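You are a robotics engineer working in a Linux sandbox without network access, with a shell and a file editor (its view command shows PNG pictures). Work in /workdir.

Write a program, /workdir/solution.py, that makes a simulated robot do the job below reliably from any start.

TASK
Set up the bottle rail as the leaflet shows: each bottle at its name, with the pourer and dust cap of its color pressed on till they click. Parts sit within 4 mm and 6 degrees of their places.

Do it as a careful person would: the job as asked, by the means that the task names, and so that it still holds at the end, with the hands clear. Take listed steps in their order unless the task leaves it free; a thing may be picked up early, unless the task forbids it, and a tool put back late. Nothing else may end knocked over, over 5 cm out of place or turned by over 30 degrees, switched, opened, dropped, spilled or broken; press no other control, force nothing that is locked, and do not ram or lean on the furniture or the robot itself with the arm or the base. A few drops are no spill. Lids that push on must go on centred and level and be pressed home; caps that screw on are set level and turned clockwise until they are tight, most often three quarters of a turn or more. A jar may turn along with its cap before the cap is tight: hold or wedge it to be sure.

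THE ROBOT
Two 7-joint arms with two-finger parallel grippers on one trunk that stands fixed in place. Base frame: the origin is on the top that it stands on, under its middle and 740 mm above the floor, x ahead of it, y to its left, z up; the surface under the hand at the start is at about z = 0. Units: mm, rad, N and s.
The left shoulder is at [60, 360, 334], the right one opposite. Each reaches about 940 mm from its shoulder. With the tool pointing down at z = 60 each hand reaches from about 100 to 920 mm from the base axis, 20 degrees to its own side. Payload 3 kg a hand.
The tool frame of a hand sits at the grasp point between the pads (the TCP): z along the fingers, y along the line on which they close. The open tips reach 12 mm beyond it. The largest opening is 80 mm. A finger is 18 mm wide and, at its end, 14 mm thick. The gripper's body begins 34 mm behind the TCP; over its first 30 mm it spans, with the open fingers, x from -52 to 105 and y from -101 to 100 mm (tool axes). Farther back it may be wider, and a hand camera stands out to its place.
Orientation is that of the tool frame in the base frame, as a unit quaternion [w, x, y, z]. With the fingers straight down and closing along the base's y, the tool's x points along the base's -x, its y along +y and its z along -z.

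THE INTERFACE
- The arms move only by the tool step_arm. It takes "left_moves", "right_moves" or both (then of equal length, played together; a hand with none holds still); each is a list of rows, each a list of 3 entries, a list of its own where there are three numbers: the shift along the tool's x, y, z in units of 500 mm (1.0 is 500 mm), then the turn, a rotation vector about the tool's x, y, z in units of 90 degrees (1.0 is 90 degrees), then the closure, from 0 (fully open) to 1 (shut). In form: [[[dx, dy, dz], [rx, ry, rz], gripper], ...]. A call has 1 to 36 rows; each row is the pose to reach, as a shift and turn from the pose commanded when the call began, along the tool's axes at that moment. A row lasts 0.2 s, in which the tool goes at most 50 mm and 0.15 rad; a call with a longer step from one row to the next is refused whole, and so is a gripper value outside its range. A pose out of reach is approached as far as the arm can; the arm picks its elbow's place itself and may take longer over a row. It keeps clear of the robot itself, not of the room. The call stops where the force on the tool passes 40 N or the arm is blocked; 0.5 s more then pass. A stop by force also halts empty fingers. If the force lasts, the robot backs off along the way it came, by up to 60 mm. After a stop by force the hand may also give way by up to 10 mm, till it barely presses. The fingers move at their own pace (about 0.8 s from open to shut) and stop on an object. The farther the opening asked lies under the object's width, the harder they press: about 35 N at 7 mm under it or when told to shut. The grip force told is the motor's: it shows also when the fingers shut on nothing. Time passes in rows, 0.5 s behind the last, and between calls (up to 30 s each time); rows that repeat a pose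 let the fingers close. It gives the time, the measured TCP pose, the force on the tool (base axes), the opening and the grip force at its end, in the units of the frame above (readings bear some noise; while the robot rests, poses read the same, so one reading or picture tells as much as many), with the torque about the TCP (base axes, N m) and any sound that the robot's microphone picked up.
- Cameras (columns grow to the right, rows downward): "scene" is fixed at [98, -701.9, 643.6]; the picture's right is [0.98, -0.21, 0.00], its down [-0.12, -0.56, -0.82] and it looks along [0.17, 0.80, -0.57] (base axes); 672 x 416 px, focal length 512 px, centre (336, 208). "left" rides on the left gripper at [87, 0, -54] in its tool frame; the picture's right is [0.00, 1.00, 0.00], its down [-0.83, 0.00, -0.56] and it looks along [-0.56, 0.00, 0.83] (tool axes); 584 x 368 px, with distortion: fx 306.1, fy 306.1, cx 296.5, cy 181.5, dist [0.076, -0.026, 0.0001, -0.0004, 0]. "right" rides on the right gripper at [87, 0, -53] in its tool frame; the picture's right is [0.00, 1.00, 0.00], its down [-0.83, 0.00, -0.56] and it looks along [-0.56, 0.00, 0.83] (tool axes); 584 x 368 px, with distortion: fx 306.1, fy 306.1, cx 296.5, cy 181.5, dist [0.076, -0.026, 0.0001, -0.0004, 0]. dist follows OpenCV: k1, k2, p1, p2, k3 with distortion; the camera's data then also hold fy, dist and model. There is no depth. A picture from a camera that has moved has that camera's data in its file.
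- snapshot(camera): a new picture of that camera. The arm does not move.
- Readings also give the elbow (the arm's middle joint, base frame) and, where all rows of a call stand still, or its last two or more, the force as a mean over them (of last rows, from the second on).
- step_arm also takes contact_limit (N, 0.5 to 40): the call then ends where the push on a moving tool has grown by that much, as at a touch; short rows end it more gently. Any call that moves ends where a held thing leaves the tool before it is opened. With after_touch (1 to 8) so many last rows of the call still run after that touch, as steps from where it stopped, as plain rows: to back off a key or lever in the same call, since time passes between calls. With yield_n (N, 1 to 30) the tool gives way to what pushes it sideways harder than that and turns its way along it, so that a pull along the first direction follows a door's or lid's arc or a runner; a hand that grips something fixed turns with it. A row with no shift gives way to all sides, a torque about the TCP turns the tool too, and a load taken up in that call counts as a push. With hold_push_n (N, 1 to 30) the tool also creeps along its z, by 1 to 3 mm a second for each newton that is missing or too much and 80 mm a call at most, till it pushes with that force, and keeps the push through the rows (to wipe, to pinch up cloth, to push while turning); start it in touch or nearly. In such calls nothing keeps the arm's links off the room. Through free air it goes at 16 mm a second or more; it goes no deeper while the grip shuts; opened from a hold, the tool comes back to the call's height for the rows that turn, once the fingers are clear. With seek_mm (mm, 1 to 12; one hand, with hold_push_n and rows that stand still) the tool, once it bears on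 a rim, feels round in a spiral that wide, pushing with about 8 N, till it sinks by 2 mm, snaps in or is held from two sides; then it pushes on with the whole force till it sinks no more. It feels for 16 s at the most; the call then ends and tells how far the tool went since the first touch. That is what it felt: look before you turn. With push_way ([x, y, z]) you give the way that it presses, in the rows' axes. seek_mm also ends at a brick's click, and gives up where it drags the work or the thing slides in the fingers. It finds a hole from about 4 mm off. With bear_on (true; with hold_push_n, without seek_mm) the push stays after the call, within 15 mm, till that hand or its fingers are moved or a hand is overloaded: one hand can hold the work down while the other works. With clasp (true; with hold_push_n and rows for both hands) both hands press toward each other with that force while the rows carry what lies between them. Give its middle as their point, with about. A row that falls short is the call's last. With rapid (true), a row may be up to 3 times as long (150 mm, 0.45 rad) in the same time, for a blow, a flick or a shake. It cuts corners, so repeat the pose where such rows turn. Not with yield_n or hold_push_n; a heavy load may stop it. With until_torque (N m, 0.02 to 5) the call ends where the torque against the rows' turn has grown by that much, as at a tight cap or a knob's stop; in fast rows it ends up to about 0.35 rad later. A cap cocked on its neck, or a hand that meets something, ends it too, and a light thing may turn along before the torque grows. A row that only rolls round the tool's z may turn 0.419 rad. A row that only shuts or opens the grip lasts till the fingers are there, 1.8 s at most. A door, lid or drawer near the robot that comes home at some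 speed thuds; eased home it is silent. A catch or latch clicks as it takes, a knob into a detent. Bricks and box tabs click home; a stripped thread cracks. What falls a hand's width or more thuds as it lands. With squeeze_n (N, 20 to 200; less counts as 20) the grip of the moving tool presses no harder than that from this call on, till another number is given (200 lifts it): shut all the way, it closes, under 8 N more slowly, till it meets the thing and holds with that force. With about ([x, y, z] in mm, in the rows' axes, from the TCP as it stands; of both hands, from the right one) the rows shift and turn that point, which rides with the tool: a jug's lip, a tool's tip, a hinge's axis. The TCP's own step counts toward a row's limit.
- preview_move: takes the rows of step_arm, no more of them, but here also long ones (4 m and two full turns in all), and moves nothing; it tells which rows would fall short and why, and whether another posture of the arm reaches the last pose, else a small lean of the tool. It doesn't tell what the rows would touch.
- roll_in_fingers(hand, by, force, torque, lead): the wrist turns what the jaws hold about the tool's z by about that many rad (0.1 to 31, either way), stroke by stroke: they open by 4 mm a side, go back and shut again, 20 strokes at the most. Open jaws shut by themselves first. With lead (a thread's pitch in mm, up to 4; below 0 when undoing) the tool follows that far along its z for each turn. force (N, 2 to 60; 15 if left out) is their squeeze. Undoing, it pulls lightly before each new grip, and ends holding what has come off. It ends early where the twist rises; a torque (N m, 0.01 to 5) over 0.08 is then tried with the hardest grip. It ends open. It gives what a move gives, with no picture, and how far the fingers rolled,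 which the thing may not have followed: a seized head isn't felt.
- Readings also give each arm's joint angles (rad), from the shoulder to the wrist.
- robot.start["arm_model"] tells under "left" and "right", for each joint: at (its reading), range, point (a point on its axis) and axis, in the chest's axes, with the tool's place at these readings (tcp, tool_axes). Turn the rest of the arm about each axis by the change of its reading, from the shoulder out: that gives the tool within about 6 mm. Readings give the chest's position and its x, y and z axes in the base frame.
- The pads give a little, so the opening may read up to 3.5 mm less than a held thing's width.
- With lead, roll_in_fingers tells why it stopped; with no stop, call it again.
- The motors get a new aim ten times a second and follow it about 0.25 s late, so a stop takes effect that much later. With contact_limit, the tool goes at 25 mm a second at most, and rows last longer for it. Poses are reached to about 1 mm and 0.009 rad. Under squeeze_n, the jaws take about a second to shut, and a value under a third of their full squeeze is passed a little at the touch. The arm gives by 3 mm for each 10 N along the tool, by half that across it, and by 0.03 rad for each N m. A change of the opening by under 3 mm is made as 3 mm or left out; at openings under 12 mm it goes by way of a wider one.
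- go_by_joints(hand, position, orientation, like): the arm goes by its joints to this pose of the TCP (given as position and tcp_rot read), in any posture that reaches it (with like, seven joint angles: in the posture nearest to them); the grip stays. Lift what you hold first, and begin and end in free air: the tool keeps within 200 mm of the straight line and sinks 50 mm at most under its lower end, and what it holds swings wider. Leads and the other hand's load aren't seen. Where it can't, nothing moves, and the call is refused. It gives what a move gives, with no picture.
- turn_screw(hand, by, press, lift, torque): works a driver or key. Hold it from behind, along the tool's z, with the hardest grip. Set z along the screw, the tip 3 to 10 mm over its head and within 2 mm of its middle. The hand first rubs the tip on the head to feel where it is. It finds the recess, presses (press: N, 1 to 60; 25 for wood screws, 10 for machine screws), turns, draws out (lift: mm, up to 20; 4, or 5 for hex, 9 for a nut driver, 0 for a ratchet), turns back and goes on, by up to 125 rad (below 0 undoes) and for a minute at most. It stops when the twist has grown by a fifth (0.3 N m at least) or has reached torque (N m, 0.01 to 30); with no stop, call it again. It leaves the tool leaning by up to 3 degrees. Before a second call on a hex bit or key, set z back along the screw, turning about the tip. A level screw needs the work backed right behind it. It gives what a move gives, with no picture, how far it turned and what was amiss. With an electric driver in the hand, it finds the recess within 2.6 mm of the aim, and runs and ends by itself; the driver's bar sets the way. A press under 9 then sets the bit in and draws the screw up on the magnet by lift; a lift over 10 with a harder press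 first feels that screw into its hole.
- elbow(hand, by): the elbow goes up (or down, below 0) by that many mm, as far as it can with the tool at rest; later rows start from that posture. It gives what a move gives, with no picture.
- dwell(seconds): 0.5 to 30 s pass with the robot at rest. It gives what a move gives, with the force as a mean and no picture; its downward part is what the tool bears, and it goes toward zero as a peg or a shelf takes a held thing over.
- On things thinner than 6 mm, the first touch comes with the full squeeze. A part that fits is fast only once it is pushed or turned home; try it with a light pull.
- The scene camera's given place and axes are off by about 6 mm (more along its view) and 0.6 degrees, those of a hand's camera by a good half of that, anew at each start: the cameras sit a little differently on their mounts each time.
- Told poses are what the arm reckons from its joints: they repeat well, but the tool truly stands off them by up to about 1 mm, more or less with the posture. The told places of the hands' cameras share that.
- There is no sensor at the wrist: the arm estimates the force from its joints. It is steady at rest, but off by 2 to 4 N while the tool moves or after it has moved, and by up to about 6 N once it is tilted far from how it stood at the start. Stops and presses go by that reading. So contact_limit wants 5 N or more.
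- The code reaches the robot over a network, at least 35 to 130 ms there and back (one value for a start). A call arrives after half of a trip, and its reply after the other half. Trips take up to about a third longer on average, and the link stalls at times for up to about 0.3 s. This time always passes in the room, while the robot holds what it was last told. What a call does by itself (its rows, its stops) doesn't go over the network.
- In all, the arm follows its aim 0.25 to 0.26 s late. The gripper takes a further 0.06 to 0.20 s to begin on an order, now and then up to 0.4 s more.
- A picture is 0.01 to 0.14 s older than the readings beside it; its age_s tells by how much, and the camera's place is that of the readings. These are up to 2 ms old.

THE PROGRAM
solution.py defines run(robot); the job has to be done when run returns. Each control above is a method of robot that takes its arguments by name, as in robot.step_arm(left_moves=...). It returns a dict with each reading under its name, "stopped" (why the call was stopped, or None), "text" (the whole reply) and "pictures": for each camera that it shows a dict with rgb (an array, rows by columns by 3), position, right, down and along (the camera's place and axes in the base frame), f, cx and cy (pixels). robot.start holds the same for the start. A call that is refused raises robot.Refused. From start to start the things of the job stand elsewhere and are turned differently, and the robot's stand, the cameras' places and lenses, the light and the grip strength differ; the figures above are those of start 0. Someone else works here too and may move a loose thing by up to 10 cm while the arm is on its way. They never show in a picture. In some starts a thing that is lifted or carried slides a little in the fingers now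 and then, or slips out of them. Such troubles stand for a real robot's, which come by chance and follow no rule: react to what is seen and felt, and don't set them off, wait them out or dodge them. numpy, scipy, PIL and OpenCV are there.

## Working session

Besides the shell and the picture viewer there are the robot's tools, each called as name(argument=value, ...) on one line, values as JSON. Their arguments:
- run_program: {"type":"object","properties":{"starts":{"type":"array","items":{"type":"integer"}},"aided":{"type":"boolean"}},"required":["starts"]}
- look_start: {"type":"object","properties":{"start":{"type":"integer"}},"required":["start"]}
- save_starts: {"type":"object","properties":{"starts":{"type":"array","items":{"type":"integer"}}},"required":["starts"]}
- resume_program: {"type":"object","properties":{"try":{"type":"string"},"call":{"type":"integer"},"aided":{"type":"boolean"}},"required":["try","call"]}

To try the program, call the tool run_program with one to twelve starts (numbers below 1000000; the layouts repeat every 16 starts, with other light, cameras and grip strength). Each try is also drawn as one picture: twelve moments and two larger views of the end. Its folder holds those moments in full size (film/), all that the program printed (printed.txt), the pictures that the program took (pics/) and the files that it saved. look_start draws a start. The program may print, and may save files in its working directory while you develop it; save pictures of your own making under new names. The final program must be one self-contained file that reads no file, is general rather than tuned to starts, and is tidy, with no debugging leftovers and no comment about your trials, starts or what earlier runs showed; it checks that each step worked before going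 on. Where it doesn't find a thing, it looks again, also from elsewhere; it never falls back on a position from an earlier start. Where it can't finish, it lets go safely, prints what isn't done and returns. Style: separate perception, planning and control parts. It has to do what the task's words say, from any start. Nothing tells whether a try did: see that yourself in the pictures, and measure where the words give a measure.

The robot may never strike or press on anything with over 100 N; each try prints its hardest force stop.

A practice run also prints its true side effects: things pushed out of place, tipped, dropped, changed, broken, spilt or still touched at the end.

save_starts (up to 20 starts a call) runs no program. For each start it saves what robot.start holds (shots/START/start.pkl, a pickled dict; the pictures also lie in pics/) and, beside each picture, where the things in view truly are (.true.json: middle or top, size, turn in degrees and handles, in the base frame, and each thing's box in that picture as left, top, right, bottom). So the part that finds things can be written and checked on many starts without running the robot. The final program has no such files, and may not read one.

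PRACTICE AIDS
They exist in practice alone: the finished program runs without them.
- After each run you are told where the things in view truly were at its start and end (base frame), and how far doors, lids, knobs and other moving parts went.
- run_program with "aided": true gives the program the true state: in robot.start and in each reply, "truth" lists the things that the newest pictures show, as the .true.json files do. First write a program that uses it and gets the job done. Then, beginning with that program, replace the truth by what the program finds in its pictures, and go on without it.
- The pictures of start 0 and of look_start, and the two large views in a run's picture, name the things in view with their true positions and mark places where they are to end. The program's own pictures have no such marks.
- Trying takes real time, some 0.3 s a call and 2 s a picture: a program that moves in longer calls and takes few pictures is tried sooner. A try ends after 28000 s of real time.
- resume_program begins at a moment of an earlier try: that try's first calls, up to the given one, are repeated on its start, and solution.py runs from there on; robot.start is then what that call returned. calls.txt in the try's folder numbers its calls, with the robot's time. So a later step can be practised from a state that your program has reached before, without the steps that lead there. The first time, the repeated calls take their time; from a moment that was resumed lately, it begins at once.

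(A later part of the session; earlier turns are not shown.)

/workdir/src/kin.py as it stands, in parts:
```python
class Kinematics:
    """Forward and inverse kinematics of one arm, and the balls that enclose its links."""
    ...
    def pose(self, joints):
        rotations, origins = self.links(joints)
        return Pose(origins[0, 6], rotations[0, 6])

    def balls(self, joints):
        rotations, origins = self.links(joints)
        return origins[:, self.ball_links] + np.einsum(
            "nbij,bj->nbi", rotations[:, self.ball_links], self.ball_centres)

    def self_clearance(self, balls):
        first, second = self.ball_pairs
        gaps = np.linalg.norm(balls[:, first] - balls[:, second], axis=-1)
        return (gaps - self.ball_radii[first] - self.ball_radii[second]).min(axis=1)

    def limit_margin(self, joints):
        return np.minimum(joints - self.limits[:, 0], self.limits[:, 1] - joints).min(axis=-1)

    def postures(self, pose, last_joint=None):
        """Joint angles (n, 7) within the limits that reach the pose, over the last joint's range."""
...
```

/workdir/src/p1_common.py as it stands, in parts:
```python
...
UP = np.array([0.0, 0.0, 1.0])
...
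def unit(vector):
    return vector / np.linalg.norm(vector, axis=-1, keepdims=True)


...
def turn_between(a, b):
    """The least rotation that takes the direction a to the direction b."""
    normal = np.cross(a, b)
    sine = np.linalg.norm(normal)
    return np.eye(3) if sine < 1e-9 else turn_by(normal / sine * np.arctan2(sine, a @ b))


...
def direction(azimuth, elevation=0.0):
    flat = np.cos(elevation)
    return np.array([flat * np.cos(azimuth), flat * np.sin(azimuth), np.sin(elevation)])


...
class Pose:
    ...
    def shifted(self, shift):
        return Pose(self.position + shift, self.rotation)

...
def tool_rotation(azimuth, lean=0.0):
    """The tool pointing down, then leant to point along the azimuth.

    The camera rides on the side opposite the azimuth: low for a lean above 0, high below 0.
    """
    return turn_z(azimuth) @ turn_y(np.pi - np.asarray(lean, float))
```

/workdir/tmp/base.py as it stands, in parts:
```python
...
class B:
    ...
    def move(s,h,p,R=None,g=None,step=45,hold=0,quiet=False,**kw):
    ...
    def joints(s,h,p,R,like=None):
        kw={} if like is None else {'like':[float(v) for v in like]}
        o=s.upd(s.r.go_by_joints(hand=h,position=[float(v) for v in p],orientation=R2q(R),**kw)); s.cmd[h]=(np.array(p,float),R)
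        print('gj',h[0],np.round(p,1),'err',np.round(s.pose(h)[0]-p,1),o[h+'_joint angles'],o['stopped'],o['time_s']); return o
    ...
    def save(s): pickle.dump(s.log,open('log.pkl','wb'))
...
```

View /workdir/tmp/m.png

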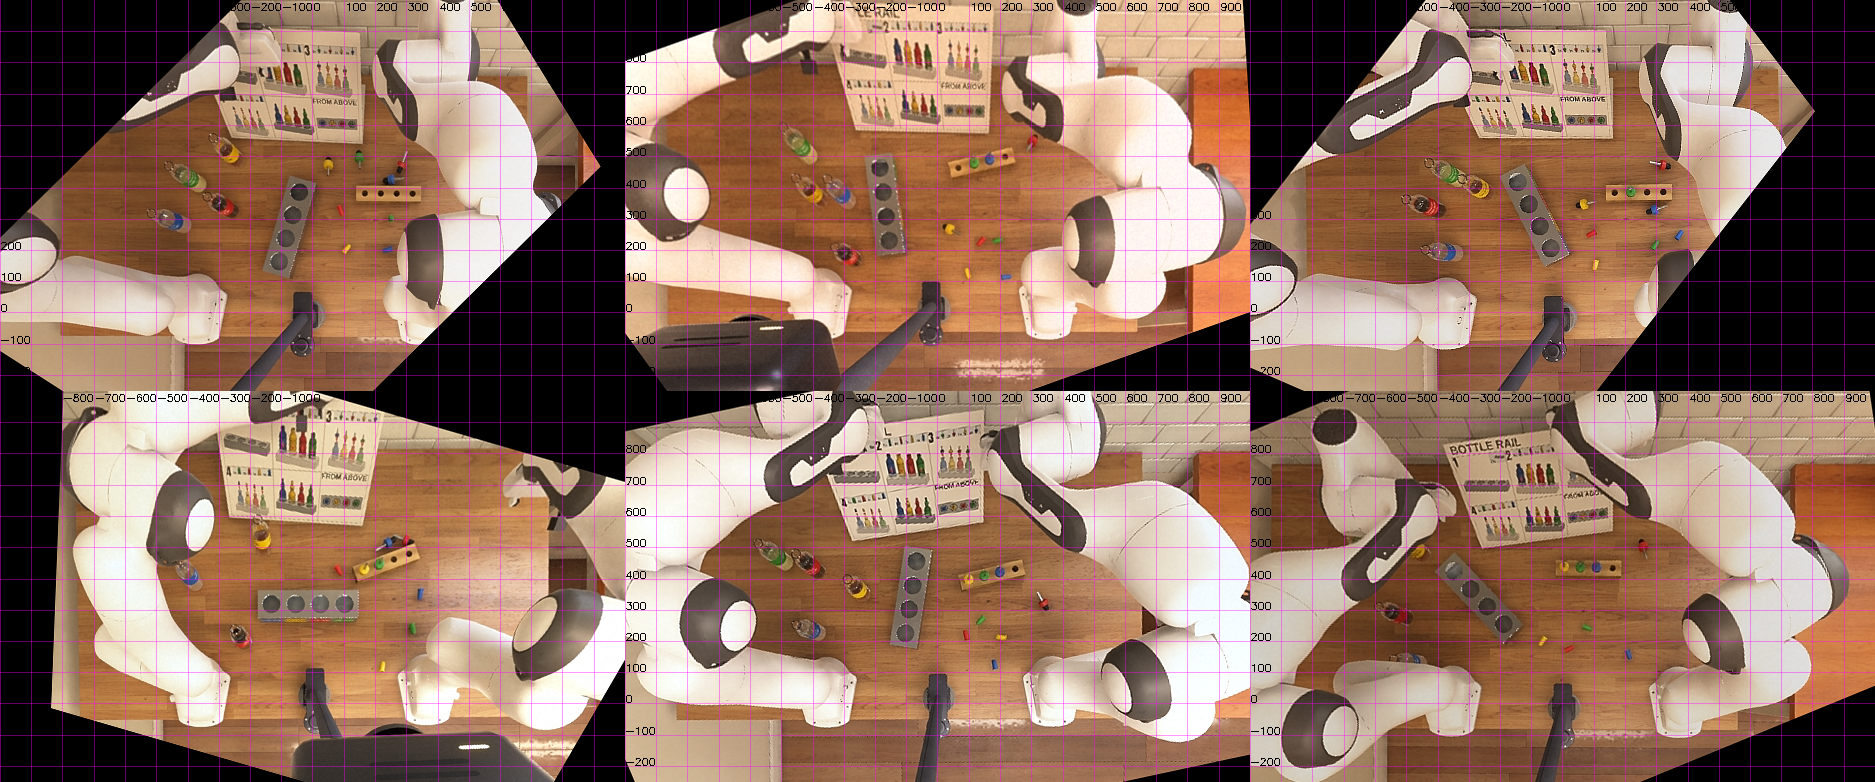

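```bash
cd /workdir && ls && ls runs src tmp && cat src/p1_common.py src/kin.py src/obst.py
```

```text
pics
runs
shots
solution.py
src
start0
tmp
runs:
002_start0
003_start0
004_start0
005_start16
006_start16
007_start32
009_start36
009_start37

src:
kin.py
obst.py
p1_common.py

tmp:
a.py
b.py
base.py
c.py
cam.py
d.py
e.py
f.py
g.py
l
l0.png
m.png
mont.py
scene0.png
scene1.png
scene2.png
scene3.png
"""Sets up the bottle rail: the bottles into their wells, then the pourers, then the dust caps.

The file has four parts:
  shapes      the known sizes of the things, and the record of where they are
  perception  finds and measures the things in the pictures of the hand cameras
  planning    kinematics, clearances, and the choice of grasps and paths
  control     moves the arms, checks each step and runs the job

Units are mm, rad, N and s; places are in the base frame unless said otherwise.
"""
from dataclasses import dataclass, field, replace

import cv2
import numpy as np
from scipy.ndimage import map_coordinates
from scipy.optimize import least_squares
from scipy.spatial import cKDTree
from scipy.spatial.transform import Rotation

# ======================================================================================
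# Shapes
# ======================================================================================

COLOURS = ("blue", "yellow", "red", "green")
UP = np.array([0.0, 0.0, 1.0])

RAIL_SIZE = (304.0, 84.0, 50.0)
WELL_OFFSETS = (-111.0, -37.0, 37.0, 111.0)
WELL_RADIUS = 27.5
WELL_FLOOR = 8.0
BLOCK_SIZE = (204.0, 48.0, 28.0)
#SHAPES#


def unit(vector):
    return vector / np.linalg.norm(vector, axis=-1, keepdims=True)


def turn_y(angle):
    c, s = np.cos(angle), np.sin(angle)
    zero, one = np.zeros_like(c), np.ones_like(c)
    return np.stack([c, zero, s, zero, one, zero, -s, zero, c], -1).reshape(np.shape(c) + (3, 3))


def turn_z(angle):
    c, s = np.cos(angle), np.sin(angle)
    zero, one = np.zeros_like(c), np.ones_like(c)
    return np.stack([c, -s, zero, s, c, zero, zero, zero, one], -1).reshape(np.shape(c) + (3, 3))


def turn_by(rotation_vector):
    return Rotation.from_rotvec(rotation_vector).as_matrix()


def turn_between(a, b):
    """The least rotation that takes the direction a to the direction b."""
    normal = np.cross(a, b)
    sine = np.linalg.norm(normal)
    return np.eye(3) if sine < 1e-9 else turn_by(normal / sine * np.arctan2(sine, a @ b))


def angle_between(a, b):
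    return float(np.arccos(np.clip(a @ b, -1.0, 1.0)))


def direction(azimuth, elevation=0.0):
    flat = np.cos(elevation)
    return np.array([flat * np.cos(azimuth), flat * np.sin(azimuth), np.sin(elevation)])


def across(axis):
    """Two unit vectors that are square to the axis and to each other."""
    first = unit(np.cross(axis, UP if abs(axis[2]) < 0.9 else [1.0, 0.0, 0.0]))
    return first, np.cross(axis, first)


@dataclass(frozen=True)
class Pose:
    position: np.ndarray
    rotation: np.ndarray

    def shifted(self, shift):
        return Pose(self.position + shift, self.rotation)

    def to_base(self, points):
        return np.asarray(points, float) @ self.rotation.T + self.position

    def to_local(self, points):
        return (np.asarray(points, float) - self.position) @ self.rotation

    def towards(self, other, share):
        """The pose that share of the straight way to the other one."""
        turn = Rotation.from_matrix(self.rotation.T @ other.rotation).as_rotvec()
        return Pose(self.position + share * (other.position - self.position),
                    self.rotation @ turn_by(share * turn))

    def gap(self, other):
        """Distance and angle to the other pose."""
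        return (float(np.linalg.norm(other.position - self.position)),
                float(Rotation.from_matrix(self.rotation.T @ other.rotation).magnitude()))


def tool_rotation(azimuth, lean=0.0):
    """The tool pointing down, then leant to point along the azimuth.

    The camera rides on the side opposite the azimuth: low for a lean above 0, high below 0.
    """
    return turn_z(azimuth) @ turn_y(np.pi - np.asarray(lean, float))
class Kinematics:
    """Forward and inverse kinematics of one arm, and the balls that enclose its links."""

    # Link, centre in the link's axes (y towards the robot's middle), radius.
    LINK_BALLS = (
        (0, 0, 62, 0, 62), (0, 0, -62, 0, 62), (0, 0, 0, -70, 80),
        (1, 0, 0, 70, 72), (1, 0, 0, 140, 60),
        (2, 0, 0, 205, 60), (2, 45, 0, 265, 66), (2, 82, 52, 316, 58), (2, 82, -52, 316, 58),
        (3, -45, 0, 50, 66), (3, -82, 0, 110, 58),
        (4, 0, 5, -225, 55), (4, 0, 40, -165, 45), (4, 0, 72, -110, 40), (4, 0, 82, -55, 44),
        (4, 0, 80, 0, 52),
        (5, 0, 0, 0, 54), (5, -44, 0, 0, 52), (5, -88, 0, -40, 50), (5, -88, 0, 15, 48),
        (6, 0, 0, -130, 52), (6, 0, 55, -130, 42), (6, 0, -55, -130, 42),
        (6, 0, 0, -66, 42), (6, 0, 42, -64, 36), (6, 0, -42, -64, 36), (6, 0, 78, -64, 36),
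        (6, 0, -78, -64, 36), (6, 55, 0, -76, 20), (6, 91, 0, -55, 23), (6, -40, 0, -52, 26),
        (6, 0, 42, -10, 27), (6, 0, -42, -10, 27), (6, 0, 0, -10, 24),
    )
    HAND_BALLS = 11

    def __init__(self, model, chest):
        points, axes = np.array(model["point"]), unit(np.array(model["axis"]))
        points = np.vstack([points, model["tcp"]])
        for joint, angle in enumerate(model["at"]):
            undo = turn_by(-angle * axes[joint])
            points[joint + 1:] = (points[joint + 1:] - points[joint]) @ undo.T + points[joint]
            axes[joint + 1:] = axes[joint + 1:] @ undo.T
        self.signs = np.sign(axes.sum(axis=1))
        self.limits = np.array(model["range"])
        self.shoulder = points[0] + chest
        in_plane = np.array([1.0, 0.0, 1.0])
        self.upper = (points[3] - points[0]) * in_plane
        self.fore = (points[4] - points[3]) * in_plane
        self.wrist_offset, _, self.tool_length = points[7] - points[4]

        balls = np.array(self.LINK_BALLS, float)
        self.ball_links = balls[:, 0].astype(int)
        self.ball_centres = balls[:, 1:4] * [1.0, -np.sign(self.shoulder[1]), 1.0]
        self.ball_radii = balls[:, 4]
        first, second = np.meshgrid(self.ball_links, self.ball_links, indexing="ij")
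        in_hand = np.arange(len(balls)) >= len(balls) - self.HAND_BALLS
        on_forearm = (first == 4) & (self.ball_centres[:, 2:] < -100)
        self.ball_pairs = np.nonzero(((first <= 1) & (second >= 5))
                                     | (((first <= 3) | on_forearm) & in_hand))

    def links(self, joints):
        """Rotations (n, 7, 3, 3) and origins (n, 7, 3) of the links; the last is the tool."""
        angles = np.atleast_2d(joints) * self.signs
        rotations, rotation = [], np.eye(3)
        for joint in range(7):
            rotation = rotation @ (turn_y if joint % 2 else turn_z)(angles[:, joint])
            rotations.append(rotation)
        shoulder = np.broadcast_to(self.shoulder, (len(angles), 3))
        elbow = shoulder + rotations[2] @ self.upper
        wrist = elbow + rotations[3] @ self.fore
        tcp = wrist + rotations[5] @ [self.wrist_offset, 0.0, self.tool_length]
        return np.stack(rotations, 1), np.stack([shoulder] * 3 + [elbow, wrist, wrist, tcp], 1)

    def pose(self, joints):
        rotations, origins = self.links(joints)
        return Pose(origins[0, 6], rotations[0, 6])

    def balls(self, joints):
        rotations, origins = self.links(joints)
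        return origins[:, self.ball_links] + np.einsum(
            "nbij,bj->nbi", rotations[:, self.ball_links], self.ball_centres)

    def self_clearance(self, balls):
        first, second = self.ball_pairs
        gaps = np.linalg.norm(balls[:, first] - balls[:, second], axis=-1)
        return (gaps - self.ball_radii[first] - self.ball_radii[second]).min(axis=1)

    def limit_margin(self, joints):
        return np.minimum(joints - self.limits[:, 0], self.limits[:, 1] - joints).min(axis=-1)

    def postures(self, pose, last_joint=None):
        """Joint angles (n, 7) within the limits that reach the pose, over the last joint's range."""
        if last_joint is None:
            last_joint = np.arange(*self.limits[6], 0.08)
        q7 = np.tile(last_joint * self.signs[6], 4)
        wrist_side = np.repeat([1.0, 1.0, -1.0, -1.0], len(last_joint))
        shoulder_side = np.repeat([1.0, -1.0, 1.0, -1.0], len(last_joint))
        link6 = pose.rotation @ turn_z(-q7)
        reach = pose.position - link6 @ [self.wrist_offset, 0.0, self.tool_length] - self.shoulder
        upper, fore = np.linalg.norm(self.upper), np.linalg.norm(self.fore)
        with np.errstate(invalid="ignore"):
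            q4 = (np.arccos(((reach ** 2).sum(1) - upper ** 2 - fore ** 2) / (2 * upper * fore))
                  + np.arctan2(self.upper[0], self.upper[2]) - np.arctan2(self.fore[0], self.fore[2]))
            in4 = turn_y(-q4) @ self.upper + self.fore
            in6 = np.einsum("nji,nj->ni", link6, reach)
            q6 = (wrist_side * np.arccos(in4[:, 2] / np.hypot(in6[:, 0], in6[:, 2]))
                  - np.arctan2(in6[:, 0], in6[:, 2]))
            in5 = np.einsum("nij,nj->ni", turn_y(q6), in6)
            q5 = np.arctan2(in4[:, 1], in4[:, 0]) - np.arctan2(in5[:, 1], in5[:, 0])
            link3 = link6 @ turn_y(-q6) @ turn_z(-q5) @ turn_y(-q4)
            q2 = shoulder_side * np.arccos(np.clip(link3[:, 2, 2], -1.0, 1.0))
            q1 = np.arctan2(shoulder_side * link3[:, 1, 2], shoulder_side * link3[:, 0, 2])
            q3 = np.arctan2(shoulder_side * link3[:, 2, 1], -shoulder_side * link3[:, 2, 0])
            joints = np.stack([q1, q2, q3, q4, q5, q6, q7], 1) * self.signs
            middle = self.limits.mean(axis=1)
            joints = (joints - middle + np.pi) % (2 * np.pi) - np.pi + middle
            return joints[self.limit_margin(joints) > 0]

    def follow(self, joints, poses):
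        """Postures (n, m, 7) that go from n postures through m near poses with the least motion."""
        joints, track = np.array(joints, float, ndmin=2), []
        for pose in poses:
            for _ in range(3):
                rotations, origins = self.links(joints)
                axes = np.stack([rotations[:, j, :, 1 if j % 2 else 2] for j in range(7)], 1)
                axes *= self.signs[:, None]
                levers = (origins[:, 6:] - origins) / 300.0
                jacobian = np.concatenate([np.cross(axes, levers), axes], -1)
                rest = pose.rotation @ rotations[:, 6].transpose(0, 2, 1)
                error = np.c_[(pose.position - origins[:, 6]) / 300.0,
                              Rotation.from_matrix(rest).as_rotvec()]
                damped = jacobian.transpose(0, 2, 1) @ jacobian + 1e-3 * np.eye(6)
                step = (jacobian @ np.linalg.solve(damped, error[..., None]))[..., 0]
                joints = joints + np.clip(step, -0.5, 0.5)
            missed = np.linalg.norm(self.links(joints)[1][:, 6] - pose.position, axis=1) > 2.0
            track.append(np.where(missed[:, None], 9.0, joints))
        return np.stack(track, 1)
class Obstacles:
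    """What the arm has to keep off: balls that cover the things, the table and two walls."""

    BACK_WALL, LEFT_WALL = 750.0, 790.0
    # Corners of the boxes that enclose the hand's body, in the tool's axes.
    HAND_BOXES = (
        ((-21, -103, -100), (21, 103, -34)), ((-32, -45, -108), (32, 45, -72)),
        ((-53, -18, -76), (-21, 18, -36)), ((21, -6, -98), (80, 6, -58)),
        ((72, -17, -75), (111, 17, -34)),
    )

    def __init__(self, balls):
        self.balls = np.vstack(balls)

    def with_balls(self, *balls):
        return Obstacles((self.balls,) + balls)

    def room_clearance(self, points, radii=0.0):
        room = np.minimum(points[..., 2], np.minimum(self.BACK_WALL - points[..., 0],
                                                     self.LEFT_WALL - points[..., 1]))
        return (room - radii).min(axis=-1)

    def ball_clearance(self, centres, radii):
        """The least gap (n) between n sets of balls (n, b, 3) and the obstacles."""
        flat = centres.reshape(-1, 3)
        gaps = np.full(len(flat), np.inf)
        for radius in np.unique(np.ceil(self.balls[:, 3] / 4)):
            group = self.balls[np.ceil(self.balls[:, 3] / 4) == radius]
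            distance, nearest = cKDTree(group[:, :3]).query(flat)
            gaps = np.minimum(gaps, distance - group[nearest, 3])
        return (gaps.reshape(centres.shape[:-1]) - radii).min(axis=-1)

    def box_clearance(self, pose, boxes):
        """The least gap between boxes in the tool's axes and the obstacles."""
        boxes = np.array(boxes, float)
        near = self.balls[np.linalg.norm(self.balls[:, :3] - pose.position, axis=1) < 260]
        if not len(near):
            return 100.0
        local = pose.to_local(near[:, :3])[:, None]
        beyond = np.maximum(boxes[:, 0] - local, local - boxes[:, 1])
        gaps = np.linalg.norm(np.maximum(beyond, 0), axis=-1) + np.minimum(beyond.max(axis=-1), 0)
        return float((gaps - near[:, 3:]).min())

    def body_clearance(self, pose):
        corners = np.concatenate([box_corners(box) for box in self.HAND_BOXES])
        return min(self.box_clearance(pose, self.HAND_BOXES),
                   float(self.room_clearance(pose.to_base(corners))))


def box_corners(box):
    return np.stack(np.meshgrid(*np.transpose(box)), -1).reshape(-1, 3)


def finger_boxes(opening):
    half = opening / 2
    one = [((-9, half, -8), (9, half + 15, 12)), ((-11, half + 5, -34), (11, half + 26, -8))]
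    return one + [((x0, -y1, z0), (x1, -y0, z1)) for (x0, y0, z0), (x1, y1, z1) in one]
```

```bash
cd /workdir && cat tmp/base.py tmp/cam.py tmp/mont.py && tail -60 solution.py && python3 tmp/mont.py tmp/m.png 3 1 $(ls runs/009_start36/pics/*.png | grep -v /000_); ls runs/009_start36 runs/009_start36/pics
```

```text
import numpy as np, time, pickle, json
from scipy.spatial.transform import Rotation as Rot
def q2R(q): return Rot.from_quat([q[1],q[2],q[3],q[0]]).as_matrix()
def R2q(R):
    q=Rot.from_matrix(R).as_quat(); return [float(q[3]),float(q[0]),float(q[1]),float(q[2])]
DOWN=np.diag([-1.,1,-1]); Z=np.array([0,0,1.])
def Rz(a): return Rot.from_euler('z',a,degrees=True).as_matrix()
def Ry(a): return Rot.from_euler('y',a,degrees=True).as_matrix()
def Rx(a): return Rot.from_euler('x',a,degrees=True).as_matrix()
class B:
    def __init__(s,robot):
        s.r=robot; s.last=dict(robot.start); s.g={h:1-s.last[h+'_gripper_width']/80 if s.last[h+'_grasp_force']<20 else 1. for h in ('left','right')}; s.log=[]; s.cmd={h:s.pose(h) for h in s.g}; s.g={h:float(np.clip(v,0,1)) for h,v in s.g.items()}
    def pose(s,h): return np.array(s.last[h+'_position']),q2R(s.last[h+'_tcp_rot'])
    def upd(s,o):
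        s.last={**s.last,**o}
        if 'heard' in o: print('   HEARD',o['heard'])
        return o
    def move(s,h,p,R=None,g=None,step=45,hold=0,quiet=False,**kw):
        p0,R0=s.cmd[h]; p=np.array(p,float)
        if R is None: R=R0
        if g is not None: s.g[h]=g
        d=R0.T@(p-p0); w=Rot.from_matrix(R0.T@R).as_rotvec()
        n=int(max(1,np.ceil(np.linalg.norm(d)/step),np.ceil(np.linalg.norm(w)/.14)))
        rows=[[(d*k/n/500).tolist(),(w*k/n/(np.pi/2)).tolist(),s.g[h]] for k in range(1,n+1)]
        rows+=rows[-1:]*hold
        o=s.upd(s.r.step_arm(**{h+'_moves':rows},**kw))
        p1,R1=s.pose(h); s.cmd[h]=(p,R)
        if o['stopped']: s.cmd[h]=(p0+(p-p0)*np.dot(p1-p0,p-p0)/max(1e-9,np.dot(p-p0,p-p0)),R)
        if 'out of reach' in o['text']: print('   SHORT'); s.extra(o); s.cmd[h]=(p1,R1)
        if not quiet: print('mv',h[0],np.round(p,1),'err',np.round(p1-p,1),np.round(Rot.from_matrix(R.T@R1).as_rotvec(),3),(o['stopped'] or '')[:60],'F',o[h+'_contact_force'],'w',o[h+'_gripper_width'],o[h+'_grasp_force'],'t',o['time_s'])
        return o
    def joints(s,h,p,R,like=None):
        kw={} if like is None else {'like':[float(v) for v in like]}
        o=s.upd(s.r.go_by_joints(hand=h,position=[float(v) for v in p],orientation=R2q(R),**kw)); s.cmd[h]=(np.array(p,float),R)
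        print('gj',h[0],np.round(p,1),'err',np.round(s.pose(h)[0]-p,1),o[h+'_joint angles'],o['stopped'],o['time_s']); return o
    def snap(s,c,tag=''):
        o=s.upd(s.r.snapshot(camera=c)); s.log.append((tag,c,{k:v for k,v in s.last.items()}))
        return o
    def save(s): pickle.dump(s.log,open('log.pkl','wb'))
    def look(s,h,target,dist,az,el,roll=0):
        al=np.array([np.cos(np.radians(az))*np.cos(np.radians(el)),np.sin(np.radians(az))*np.cos(np.radians(el)),-np.sin(np.radians(el))])
        R=Rz(az)@Ry(el-56)@DOWN
        c=np.array(target)-al*dist
        return c-R@np.array([87,0,-54]),R
    def grip(s,h,g,n=1,**kw):
        s.g[h]=g
        o=s.upd(s.r.step_arm(**{h+'_moves':[[[0,0,0],[0,0,0],g]]*n},**kw)); print('grip',h[0],round(80*(1-g),1),'->',o[h+'_gripper_width'],o[h+'_grasp_force'],o[h+'_contact_force'],o['stopped'],o['time_s']); return o
    def width(s,h,w,**kw): return s.grip(h,1-w/80,**kw)
    def extra(s,o):
        print('   >>',[l for l in o['text'].split('\n') if not l.startswith(('left_','right_','chest','time_s','right joints','left joints'))])
    def truth(s,*names):
        for t in s.last.get('truth',[]):
            if any(n in t['name'] for n in names): print('   T',t['name'],t['centre'],t['tilt'],t['yaw'],t['foot_top_z'])
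    def push(s,h,f,n=10,way=None,**kw):
        if way is not None: kw['push_way']=(s.pose(h)[1].T@np.array(way,float)).tolist()
        o=s.upd(s.r.step_arm(**{h+'_moves':[[[0,0,0],[0,0,0],s.g[h]]]*n},hold_push_n=f,**kw)); print('push',f,o[h+'_position'],o[h+'_contact_force'],o[h+'_gripper_width'],o['stopped'],o['time_s']); s.extra(o); s.cmd[h]=s.pose(h); return o
import numpy as np, cv2, json
class Cam:
        d=json.load(open(path+'.json')); s.im=cv2.imread(path+'.png')
        s.c=np.array(d['position']); s.R=np.array([d['right'],d['down'],d['along']]).T
        s.K=np.array([[d['f'],0,d['cx']],[0,d.get('fy',d['f']),d['cy']],[0,0,1.]]); s.D=np.array(d.get('dist',[0.]*5),float)
    def proj(s,P):
        P=(np.array(P,float).reshape(-1,3)-s.c)@s.R
        return cv2.projectPoints(P,np.zeros(3),np.zeros(3),s.K,s.D)[0][:,0]
    def ray(s,uv):
        n=cv2.undistortPoints(np.array(uv,float).reshape(-1,1,2),s.K,s.D)[:,0]
        return np.c_[n,np.ones(len(n))]@s.R.T
    def plane(s,uv,z):
        r=s.ray(uv); return s.c+r*((z-s.c[2])/r[:,2])[:,None]
    def ortho(s,o,ex,ey,xr,yr,res):
        xs=np.arange(xr[0],xr[1],res); ys=np.arange(yr[1],yr[0],-res)
        X,Y=np.meshgrid(xs,ys); P=np.array(o)+X[...,None]*np.array(ex)+Y[...,None]*np.array(ey)
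        uv=s.proj(P).reshape(*X.shape,2).astype(np.float32)
        return cv2.remap(s.im,uv[...,0],uv[...,1],cv2.INTER_CUBIC)
def grid(im,xr,yr,res,step):
    im=im.copy()
    for x in np.arange(np.ceil(xr[0]/step)*step,xr[1],step):
        u=int(round((x-xr[0])/res)); ov=im.copy(); cv2.line(ov,(u,0),(u,im.shape[0]),(255,0,255),1); im=cv2.addWeighted(im,.6,ov,.4,0); cv2.putText(im,str(int(x)),(u+1,10),0,.35,(0,0,0),1)
    for y in np.arange(np.ceil(yr[0]/step)*step,yr[1],step):
        v=int(round((yr[1]-y)/res)); ov=im.copy(); cv2.line(ov,(0,v),(im.shape[1],v),(255,0,255),1); im=cv2.addWeighted(im,.6,ov,.4,0); cv2.putText(im,str(int(y)),(0,v-1),0,.35,(0,0,0),1)
    return im
import sys,cv2,numpy as np
def mont(files,out,cols=2,sc=1.0,rot=False):
    ims=[]
    for f in files:
        im=cv2.imread(f) if isinstance(f,str) else f
        if rot: im=cv2.rotate(im,cv2.ROTATE_180)
        im=cv2.resize(im,None,fx=sc,fy=sc,interpolation=cv2.INTER_CUBIC if sc>1 else cv2.INTER_AREA)
        if isinstance(f,str): cv2.putText(im,f.split('/')[-1][:-4],(3,14),0,.5,(255,0,255),1)
        ims.append(im)
    H=max(i.shape[0] for i in ims);W=max(i.shape[1] for i in ims)
    ims=[cv2.copyMakeBorder(i,0,H-i.shape[0],0,W-i.shape[1],0) for i in ims]
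    while len(ims)%cols: ims.append(np.zeros_like(ims[0]))
    cv2.imwrite(out,np.vstack([np.hstack(ims[i:i+cols]) for i in range(0,len(ims),cols)]))
if __name__=='__main__':
    mont(sys.argv[4:],sys.argv[1],int(sys.argv[2]),float(sys.argv[3]))
                                                     self.LEFT_WALL - points[..., 1]))
        return (room - radii).min(axis=-1)

    def ball_clearance(self, centres, radii):
        """The least gap (n) between n sets of balls (n, b, 3) and the obstacles."""
        flat = centres.reshape(-1, 3)
        gaps = np.full(len(flat), np.inf)
        for radius in np.unique(np.ceil(self.balls[:, 3] / 4)):
            group = self.balls[np.ceil(self.balls[:, 3] / 4) == radius]
            distance, nearest = cKDTree(group[:, :3]).query(flat)
            gaps = np.minimum(gaps, distance - group[nearest, 3])
        return (gaps.reshape(centres.shape[:-1]) - radii).min(axis=-1)

    def box_clearance(self, pose, boxes):
        """The least gap between boxes in the tool's axes and the obstacles."""
        boxes = np.array(boxes, float)
        near = self.balls[np.linalg.norm(self.balls[:, :3] - pose.position, axis=1) < 260]
        if not len(near):
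            return 100.0
        local = pose.to_local(near[:, :3])[:, None]
        beyond = np.maximum(boxes[:, 0] - local, local - boxes[:, 1])
        gaps = np.linalg.norm(np.maximum(beyond, 0), axis=-1) + np.minimum(beyond.max(axis=-1), 0)
        return float((gaps - near[:, 3:]).min())

    def body_clearance(self, pose):
        corners = np.concatenate([box_corners(box) for box in self.HAND_BOXES])
        return min(self.box_clearance(pose, self.HAND_BOXES),
                   float(self.room_clearance(pose.to_base(corners))))


def box_corners(box):
    return np.stack(np.meshgrid(*np.transpose(box)), -1).reshape(-1, 3)


def finger_boxes(opening):
    half = opening / 2
    one = [((-9, half, -8), (9, half + 15, 12)), ((-11, half + 5, -34), (11, half + 26, -8))]
    return one + [((x0, -y1, z0), (x1, -y0, z1)) for (x0, y0, z0), (x1, y1, z1) in one]
def camera_pose(target,dist,az,el):
    az,el=np.radians(az),np.radians(el)
    R=tool_rotation(az,np.radians(56)-el)
    return Pose(np.array(target)-direction(az,-el)*dist-R@[87,0,-54],R)
def run(robot):
    b=B(robot)
    K={h:Kinematics(robot.start['arm_model'][h],np.array(robot.start['chest position'])) for h in ('left','right')}
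    def go(h,P):
        k=K[h]; Q=k.postures(P); q0=np.array(b.last[h+'_joint angles'])
        c=np.linalg.norm(Q-q0,axis=1)*.3+np.abs(Q[:,2])*.5+3*np.maximum(0,.4-k.limit_margin(Q))+np.maximum(0,40-k.self_clearance(k.balls(Q)))/20
        q=Q[c.argmin()]; o=b.joints(h,P.position,P.rotation,q); print('   like',np.round(np.array(o[h+'_joint angles'])-q,2))
    rows={}
    for h in K:
        p,R=b.pose(h); b.move(h,[p[0]-30,p[1],420],R)
    go('left',Pose(np.array([330.,560,440]),tool_rotation(.5)))
    for v in (((300,-300,0),470,0,88),((310,0,0),470,0,88),((540,-110,0),520,15,72)):
        go('right',camera_pose(*v)); b.snap('right')
    go('right',Pose(np.array([330.,-560,440]),tool_rotation(-.5)))
    for v in (((310,480,0),560,0,88),((310,230,0),560,0,88),((540,290,0),560,-10,74)):
        go('left',camera_pose(*v)); b.snap('left')
    b.log.append(('start','',robot.start))
    b.save()
runs/009_start36:
calls.txt
film
film.png
log.pkl
pics
printed.txt
solution.py

runs/009_start36/pics:
000_left.json
000_left.png
000_right.json
000_right.png
000_scene.json
000_scene.png
006_right.json
006_right.png
008_right.json
008_right.png
011_right.json
011_right.png
014_left.json
014_left.png
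017_left.json
017_left.png
019_left.json
019_left.png
```

View /workdir/tmp/m.png

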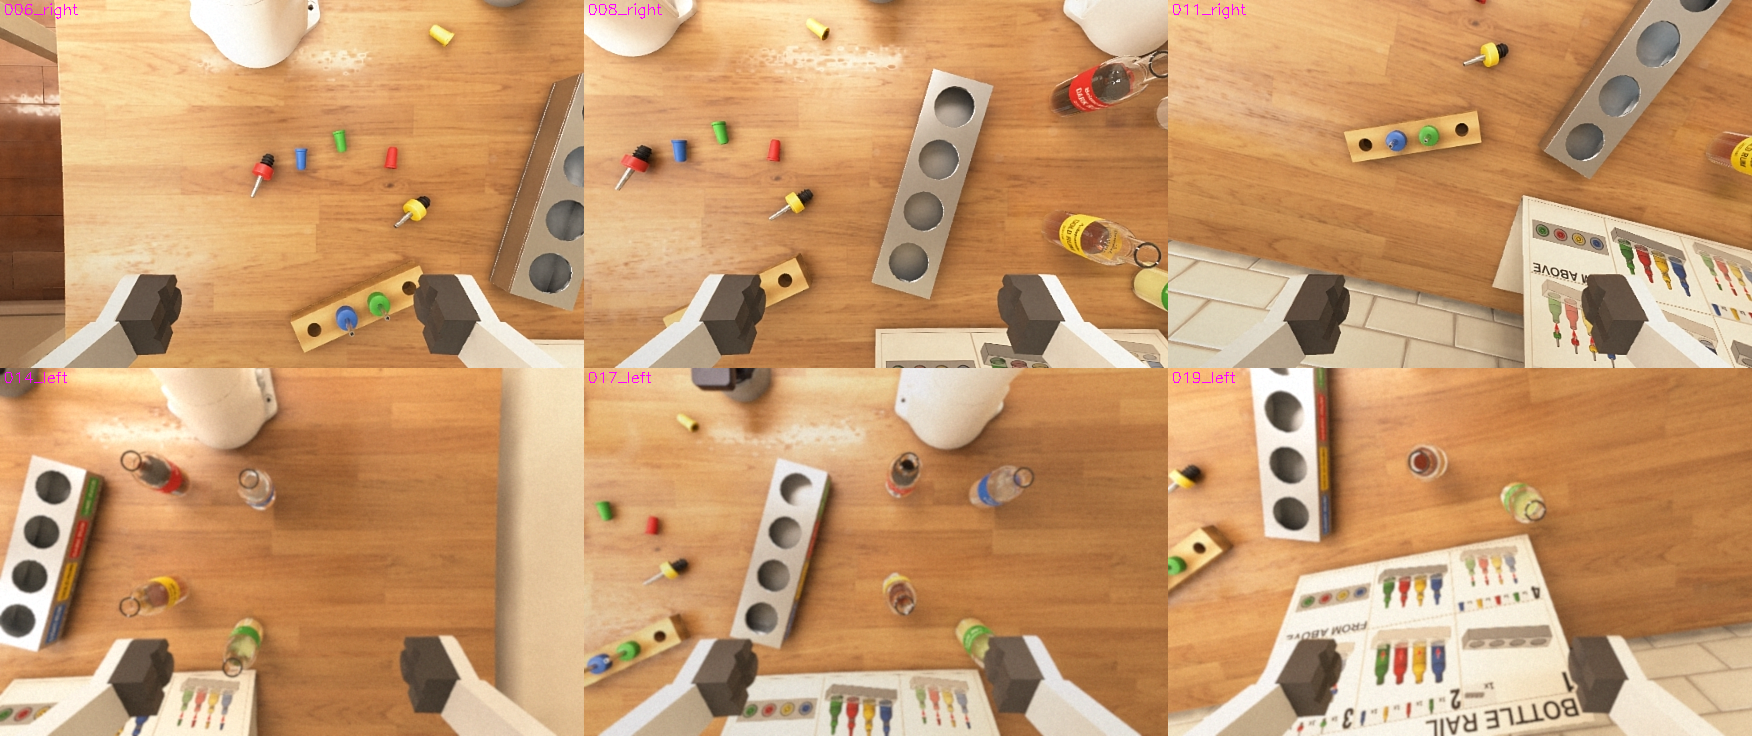

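```bash
cd /workdir && python3 - <<'E'
import pickle
L=pickle.load(open('runs/009_start36/log.pkl','rb'))
for t in L[1][2]['truth']: print({k:v for k,v in t.items()})
print(L[1][2]['pictures']['right'].keys())
E
cat runs/009_start36/calls.txt | tail -22
```

```text
{'name': 'bottle rail', 'centre': [316.0, 69.0, 25.0], 'size': [304.0, 84.0, 50.0], 'yaw': 164.0, 'tilt': 0, 'foot_top_z': [0.0, 50.0]}
{'name': 'small light rum bottle', 'centre': [213.0, 424.0, 78.0], 'size': [52.0, 52.0, 155.0], 'yaw': 83.0, 'tilt': 0, 'foot_top_z': [0.0, 155.0]}
{'name': 'small gold rum bottle', 'centre': [381.0, 268.0, 78.0], 'size': [52.0, 52.0, 155.0], 'yaw': -7.0, 'tilt': 0, 'foot_top_z': [0.0, 155.0]}
{'name': 'small dark rum bottle', 'centre': [191.0, 275.0, 78.0], 'size': [52.0, 52.0, 155.0], 'yaw': 51.0, 'tilt': 0, 'foot_top_z': [0.0, 155.0]}
{'name': 'small lime juice bottle', 'centre': [464.0, 400.0, 78.0], 'size': [52.0, 52.0, 155.0], 'yaw': 144.0, 'tilt': 0, 'foot_top_z': [0.0, 155.0]}
{'name': 'blue pourer', 'centre': [495.0, -230.0, 42.0], 'size': [30.0, 30.0, 69.0], 'yaw': -66.0, 'tilt': 0, 'foot_top_z': [7.0, 76.0]}
{'name': 'blue dust cap', 'centre': [267.0, -294.0, 8.0], 'size': [18.0, 18.0, 31.0], 'yaw': 1.0, 'tilt': 94, 'foot_top_z': [-2.0, 19.0]}
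{'name': 'yellow pourer', 'centre': [347.0, -133.0, 19.0], 'size': [30.0, 30.0, 69.0], 'yaw': 99.0, 'tilt': 70, 'foot_top_z': [-9.0, 46.0]}
{'name': 'yellow dust cap', 'centre': [89.0, -93.0, 8.0], 'size': [18.0, 18.0, 31.0], 'yaw': -125.0, 'tilt': 94, 'foot_top_z': [-2.0, 19.0]}
{'name': 'red pourer', 'centre': [292.0, -353.0, 19.0], 'size': [30.0, 30.0, 69.0], 'yaw': -177.0, 'tilt': 70, 'foot_top_z': [-9.0, 46.0]}
{'name': 'red dust cap', 'centre': [266.0, -159.0, 8.0], 'size': [18.0, 18.0, 31.0], 'yaw': 173.0, 'tilt': 94, 'foot_top_z': [-2.0, 19.0]}
{'name': 'green pourer', 'centre': [475.0, -184.0, 42.0], 'size': [30.0, 30.0, 69.0], 'yaw': -66.0, 'tilt': 0, 'foot_top_z': [7.0, 76.0]}
{'name': 'green dust cap', 'centre': [241.0, -235.0, 8.0], 'size': [18.0, 18.0, 31.0], 'yaw': 12.0, 'tilt': 94, 'foot_top_z': [-2.0, 19.0]}
{'name': 'drying block', 'centre': [485.0, -207.0, 14.0], 'size': [204.0, 48.0, 28.0], 'yaw': -66.0, 'tilt': 0, 'foot_top_z': [0.0, 28.0]}
dict_keys(['position', 'right', 'down', 'along', 'f', 'cx', 'cy', 'fy', 'dist', 'model', 'age_s', 'rgb'])
1 1.2 s step_arm
2 2.5 s step_arm
3 5.1 s go_by_joints
4 6.5 s go_by_joints
5 6.6 s snapshot
6 8.9 s go_by_joints
7 9.0 s snapshot
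8 11.2 s go_by_joints
9 11.2 s snapshot
10 13.5 s go_by_joints
11 15.1 s go_by_joints
12 15.1 s snapshot
13 16.8 s go_by_joints
14 16.9 s snapshot
15 18.2 s go_by_joints
16 18.3 s snapshot
```

```bash
cd /workdir && cat > tmp/survey_run.py <<'E'
def camera_pose(target,dist,az,el):
    az,el=np.radians(az),np.radians(el)
    R=tool_rotation(az,np.radians(56)-el)
    return Pose(np.array(target)-direction(az,-el)*dist-R@[87,0,-54],R)
def run(robot):
    import io,contextlib
    with contextlib.redirect_stdout(io.StringIO()): run2(robot)
def run2(robot):
    b=B(robot); T={}
    K={h:Kinematics(robot.start['arm_model'][h],np.array(robot.start['chest position'])) for h in ('left','right')}
    def cost(h,P):
        k=K[h]; Q=k.postures(P); q0=np.array(b.last[h+'_joint angles'])
        if not len(Q): return 99,None
        c=np.linalg.norm(Q-q0,axis=1)*.3+np.abs(Q[:,2])*.5+3*np.maximum(0,.4-k.limit_margin(Q))+np.maximum(0,40-k.self_clearance(k.balls(Q)))/20
        return c.min(),Q[c.argmin()]
    def go(h,P): b.joints(h,P.position,P.rotation,cost(h,P)[1])
    def snap(h,tag):
        o=b.snap(h,tag)
        for t in o['truth']: T[t['name']]=t
    for h in K:
        p,R=b.pose(h); b.move(h,[p[0]-30,p[1],420],R)
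    go('left',Pose(np.array([330.,560,440]),tool_rotation(.5)))
    for v in (((300,-300,0),470,0,88),((310,0,0),470,0,88),((540,-110,0),520,15,72)):
        go('right',camera_pose(*v)); snap('right','survey')
    rng=np.random.default_rng(int(robot.start['left_position'][0]))
    small=[t for n,t in T.items() if ('pourer' in n or 'cap' in n) and 220<t['centre'][0]<430 and t['centre'][1]<-120]
    for t in [small[i] for i in rng.permutation(len(small))[:2]]:
        R=tool_rotation(rng.uniform(-.5,.5),rng.uniform(-.5,0)); c=np.array(t['centre'])
        P=Pose(c-R[:,2]*110,R)
        if cost('right',P)[0]>2.5 or cost('right',P.shifted(UP*220))[0]>2.5: continue
        go('right',P.shifted(UP*220)); b.move('right',P.position,R); snap('right','hover'); b.move('right',P.position+UP*220,R)
    go('right',Pose(np.array([330.,-560,440]),tool_rotation(-.5)))
    for v in (((310,480,0),560,0,88),((310,230,0),560,0,88),((540,290,0),560,-10,74)):
        go('left',camera_pose(*v)); snap('left','survey')
    r=T['bottle rail']; c=np.array(r['centre']); n=direction(np.radians(r['yaw']-90))
    for s in (1,-1):
        eye=c+s*n*170+UP*430; al=unit(c-eye); best=[]
        for a in np.arange(0,6.28,.3):
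            R=turn_between(-UP,al)@tool_rotation(a,np.radians(56-90)); P=Pose(eye-R@[87,0,-54],R); best.append((cost('left',P)[0],a,P))
        k,_,P=min(best)
        if k<3: go('left',P); snap('left','rail')
    bs=[t for n,t in T.items() if 'bottle' in n and 'rail' not in n and 330<t['centre'][0]<480]
    for t in bs[:1]:
        R=tool_rotation(rng.uniform(-.5,.5),0); c=np.array(t['centre']); P=Pose(np.array([c[0],c[1],250.]),R)
        if cost('left',P)[0]<2.5: go('left',P.shifted(UP*120)); b.move('left',P.position,R); snap('left','hover'); b.move('left',P.position+UP*120,R)
    b.log.append(('start','',robot.start))
    b.save()
E
cat tmp/base.py src/p1_common.py src/kin.py src/obst.py tmp/survey_run.py > solution.py && python3 -c "import solution"
```

```text
(no output)
```

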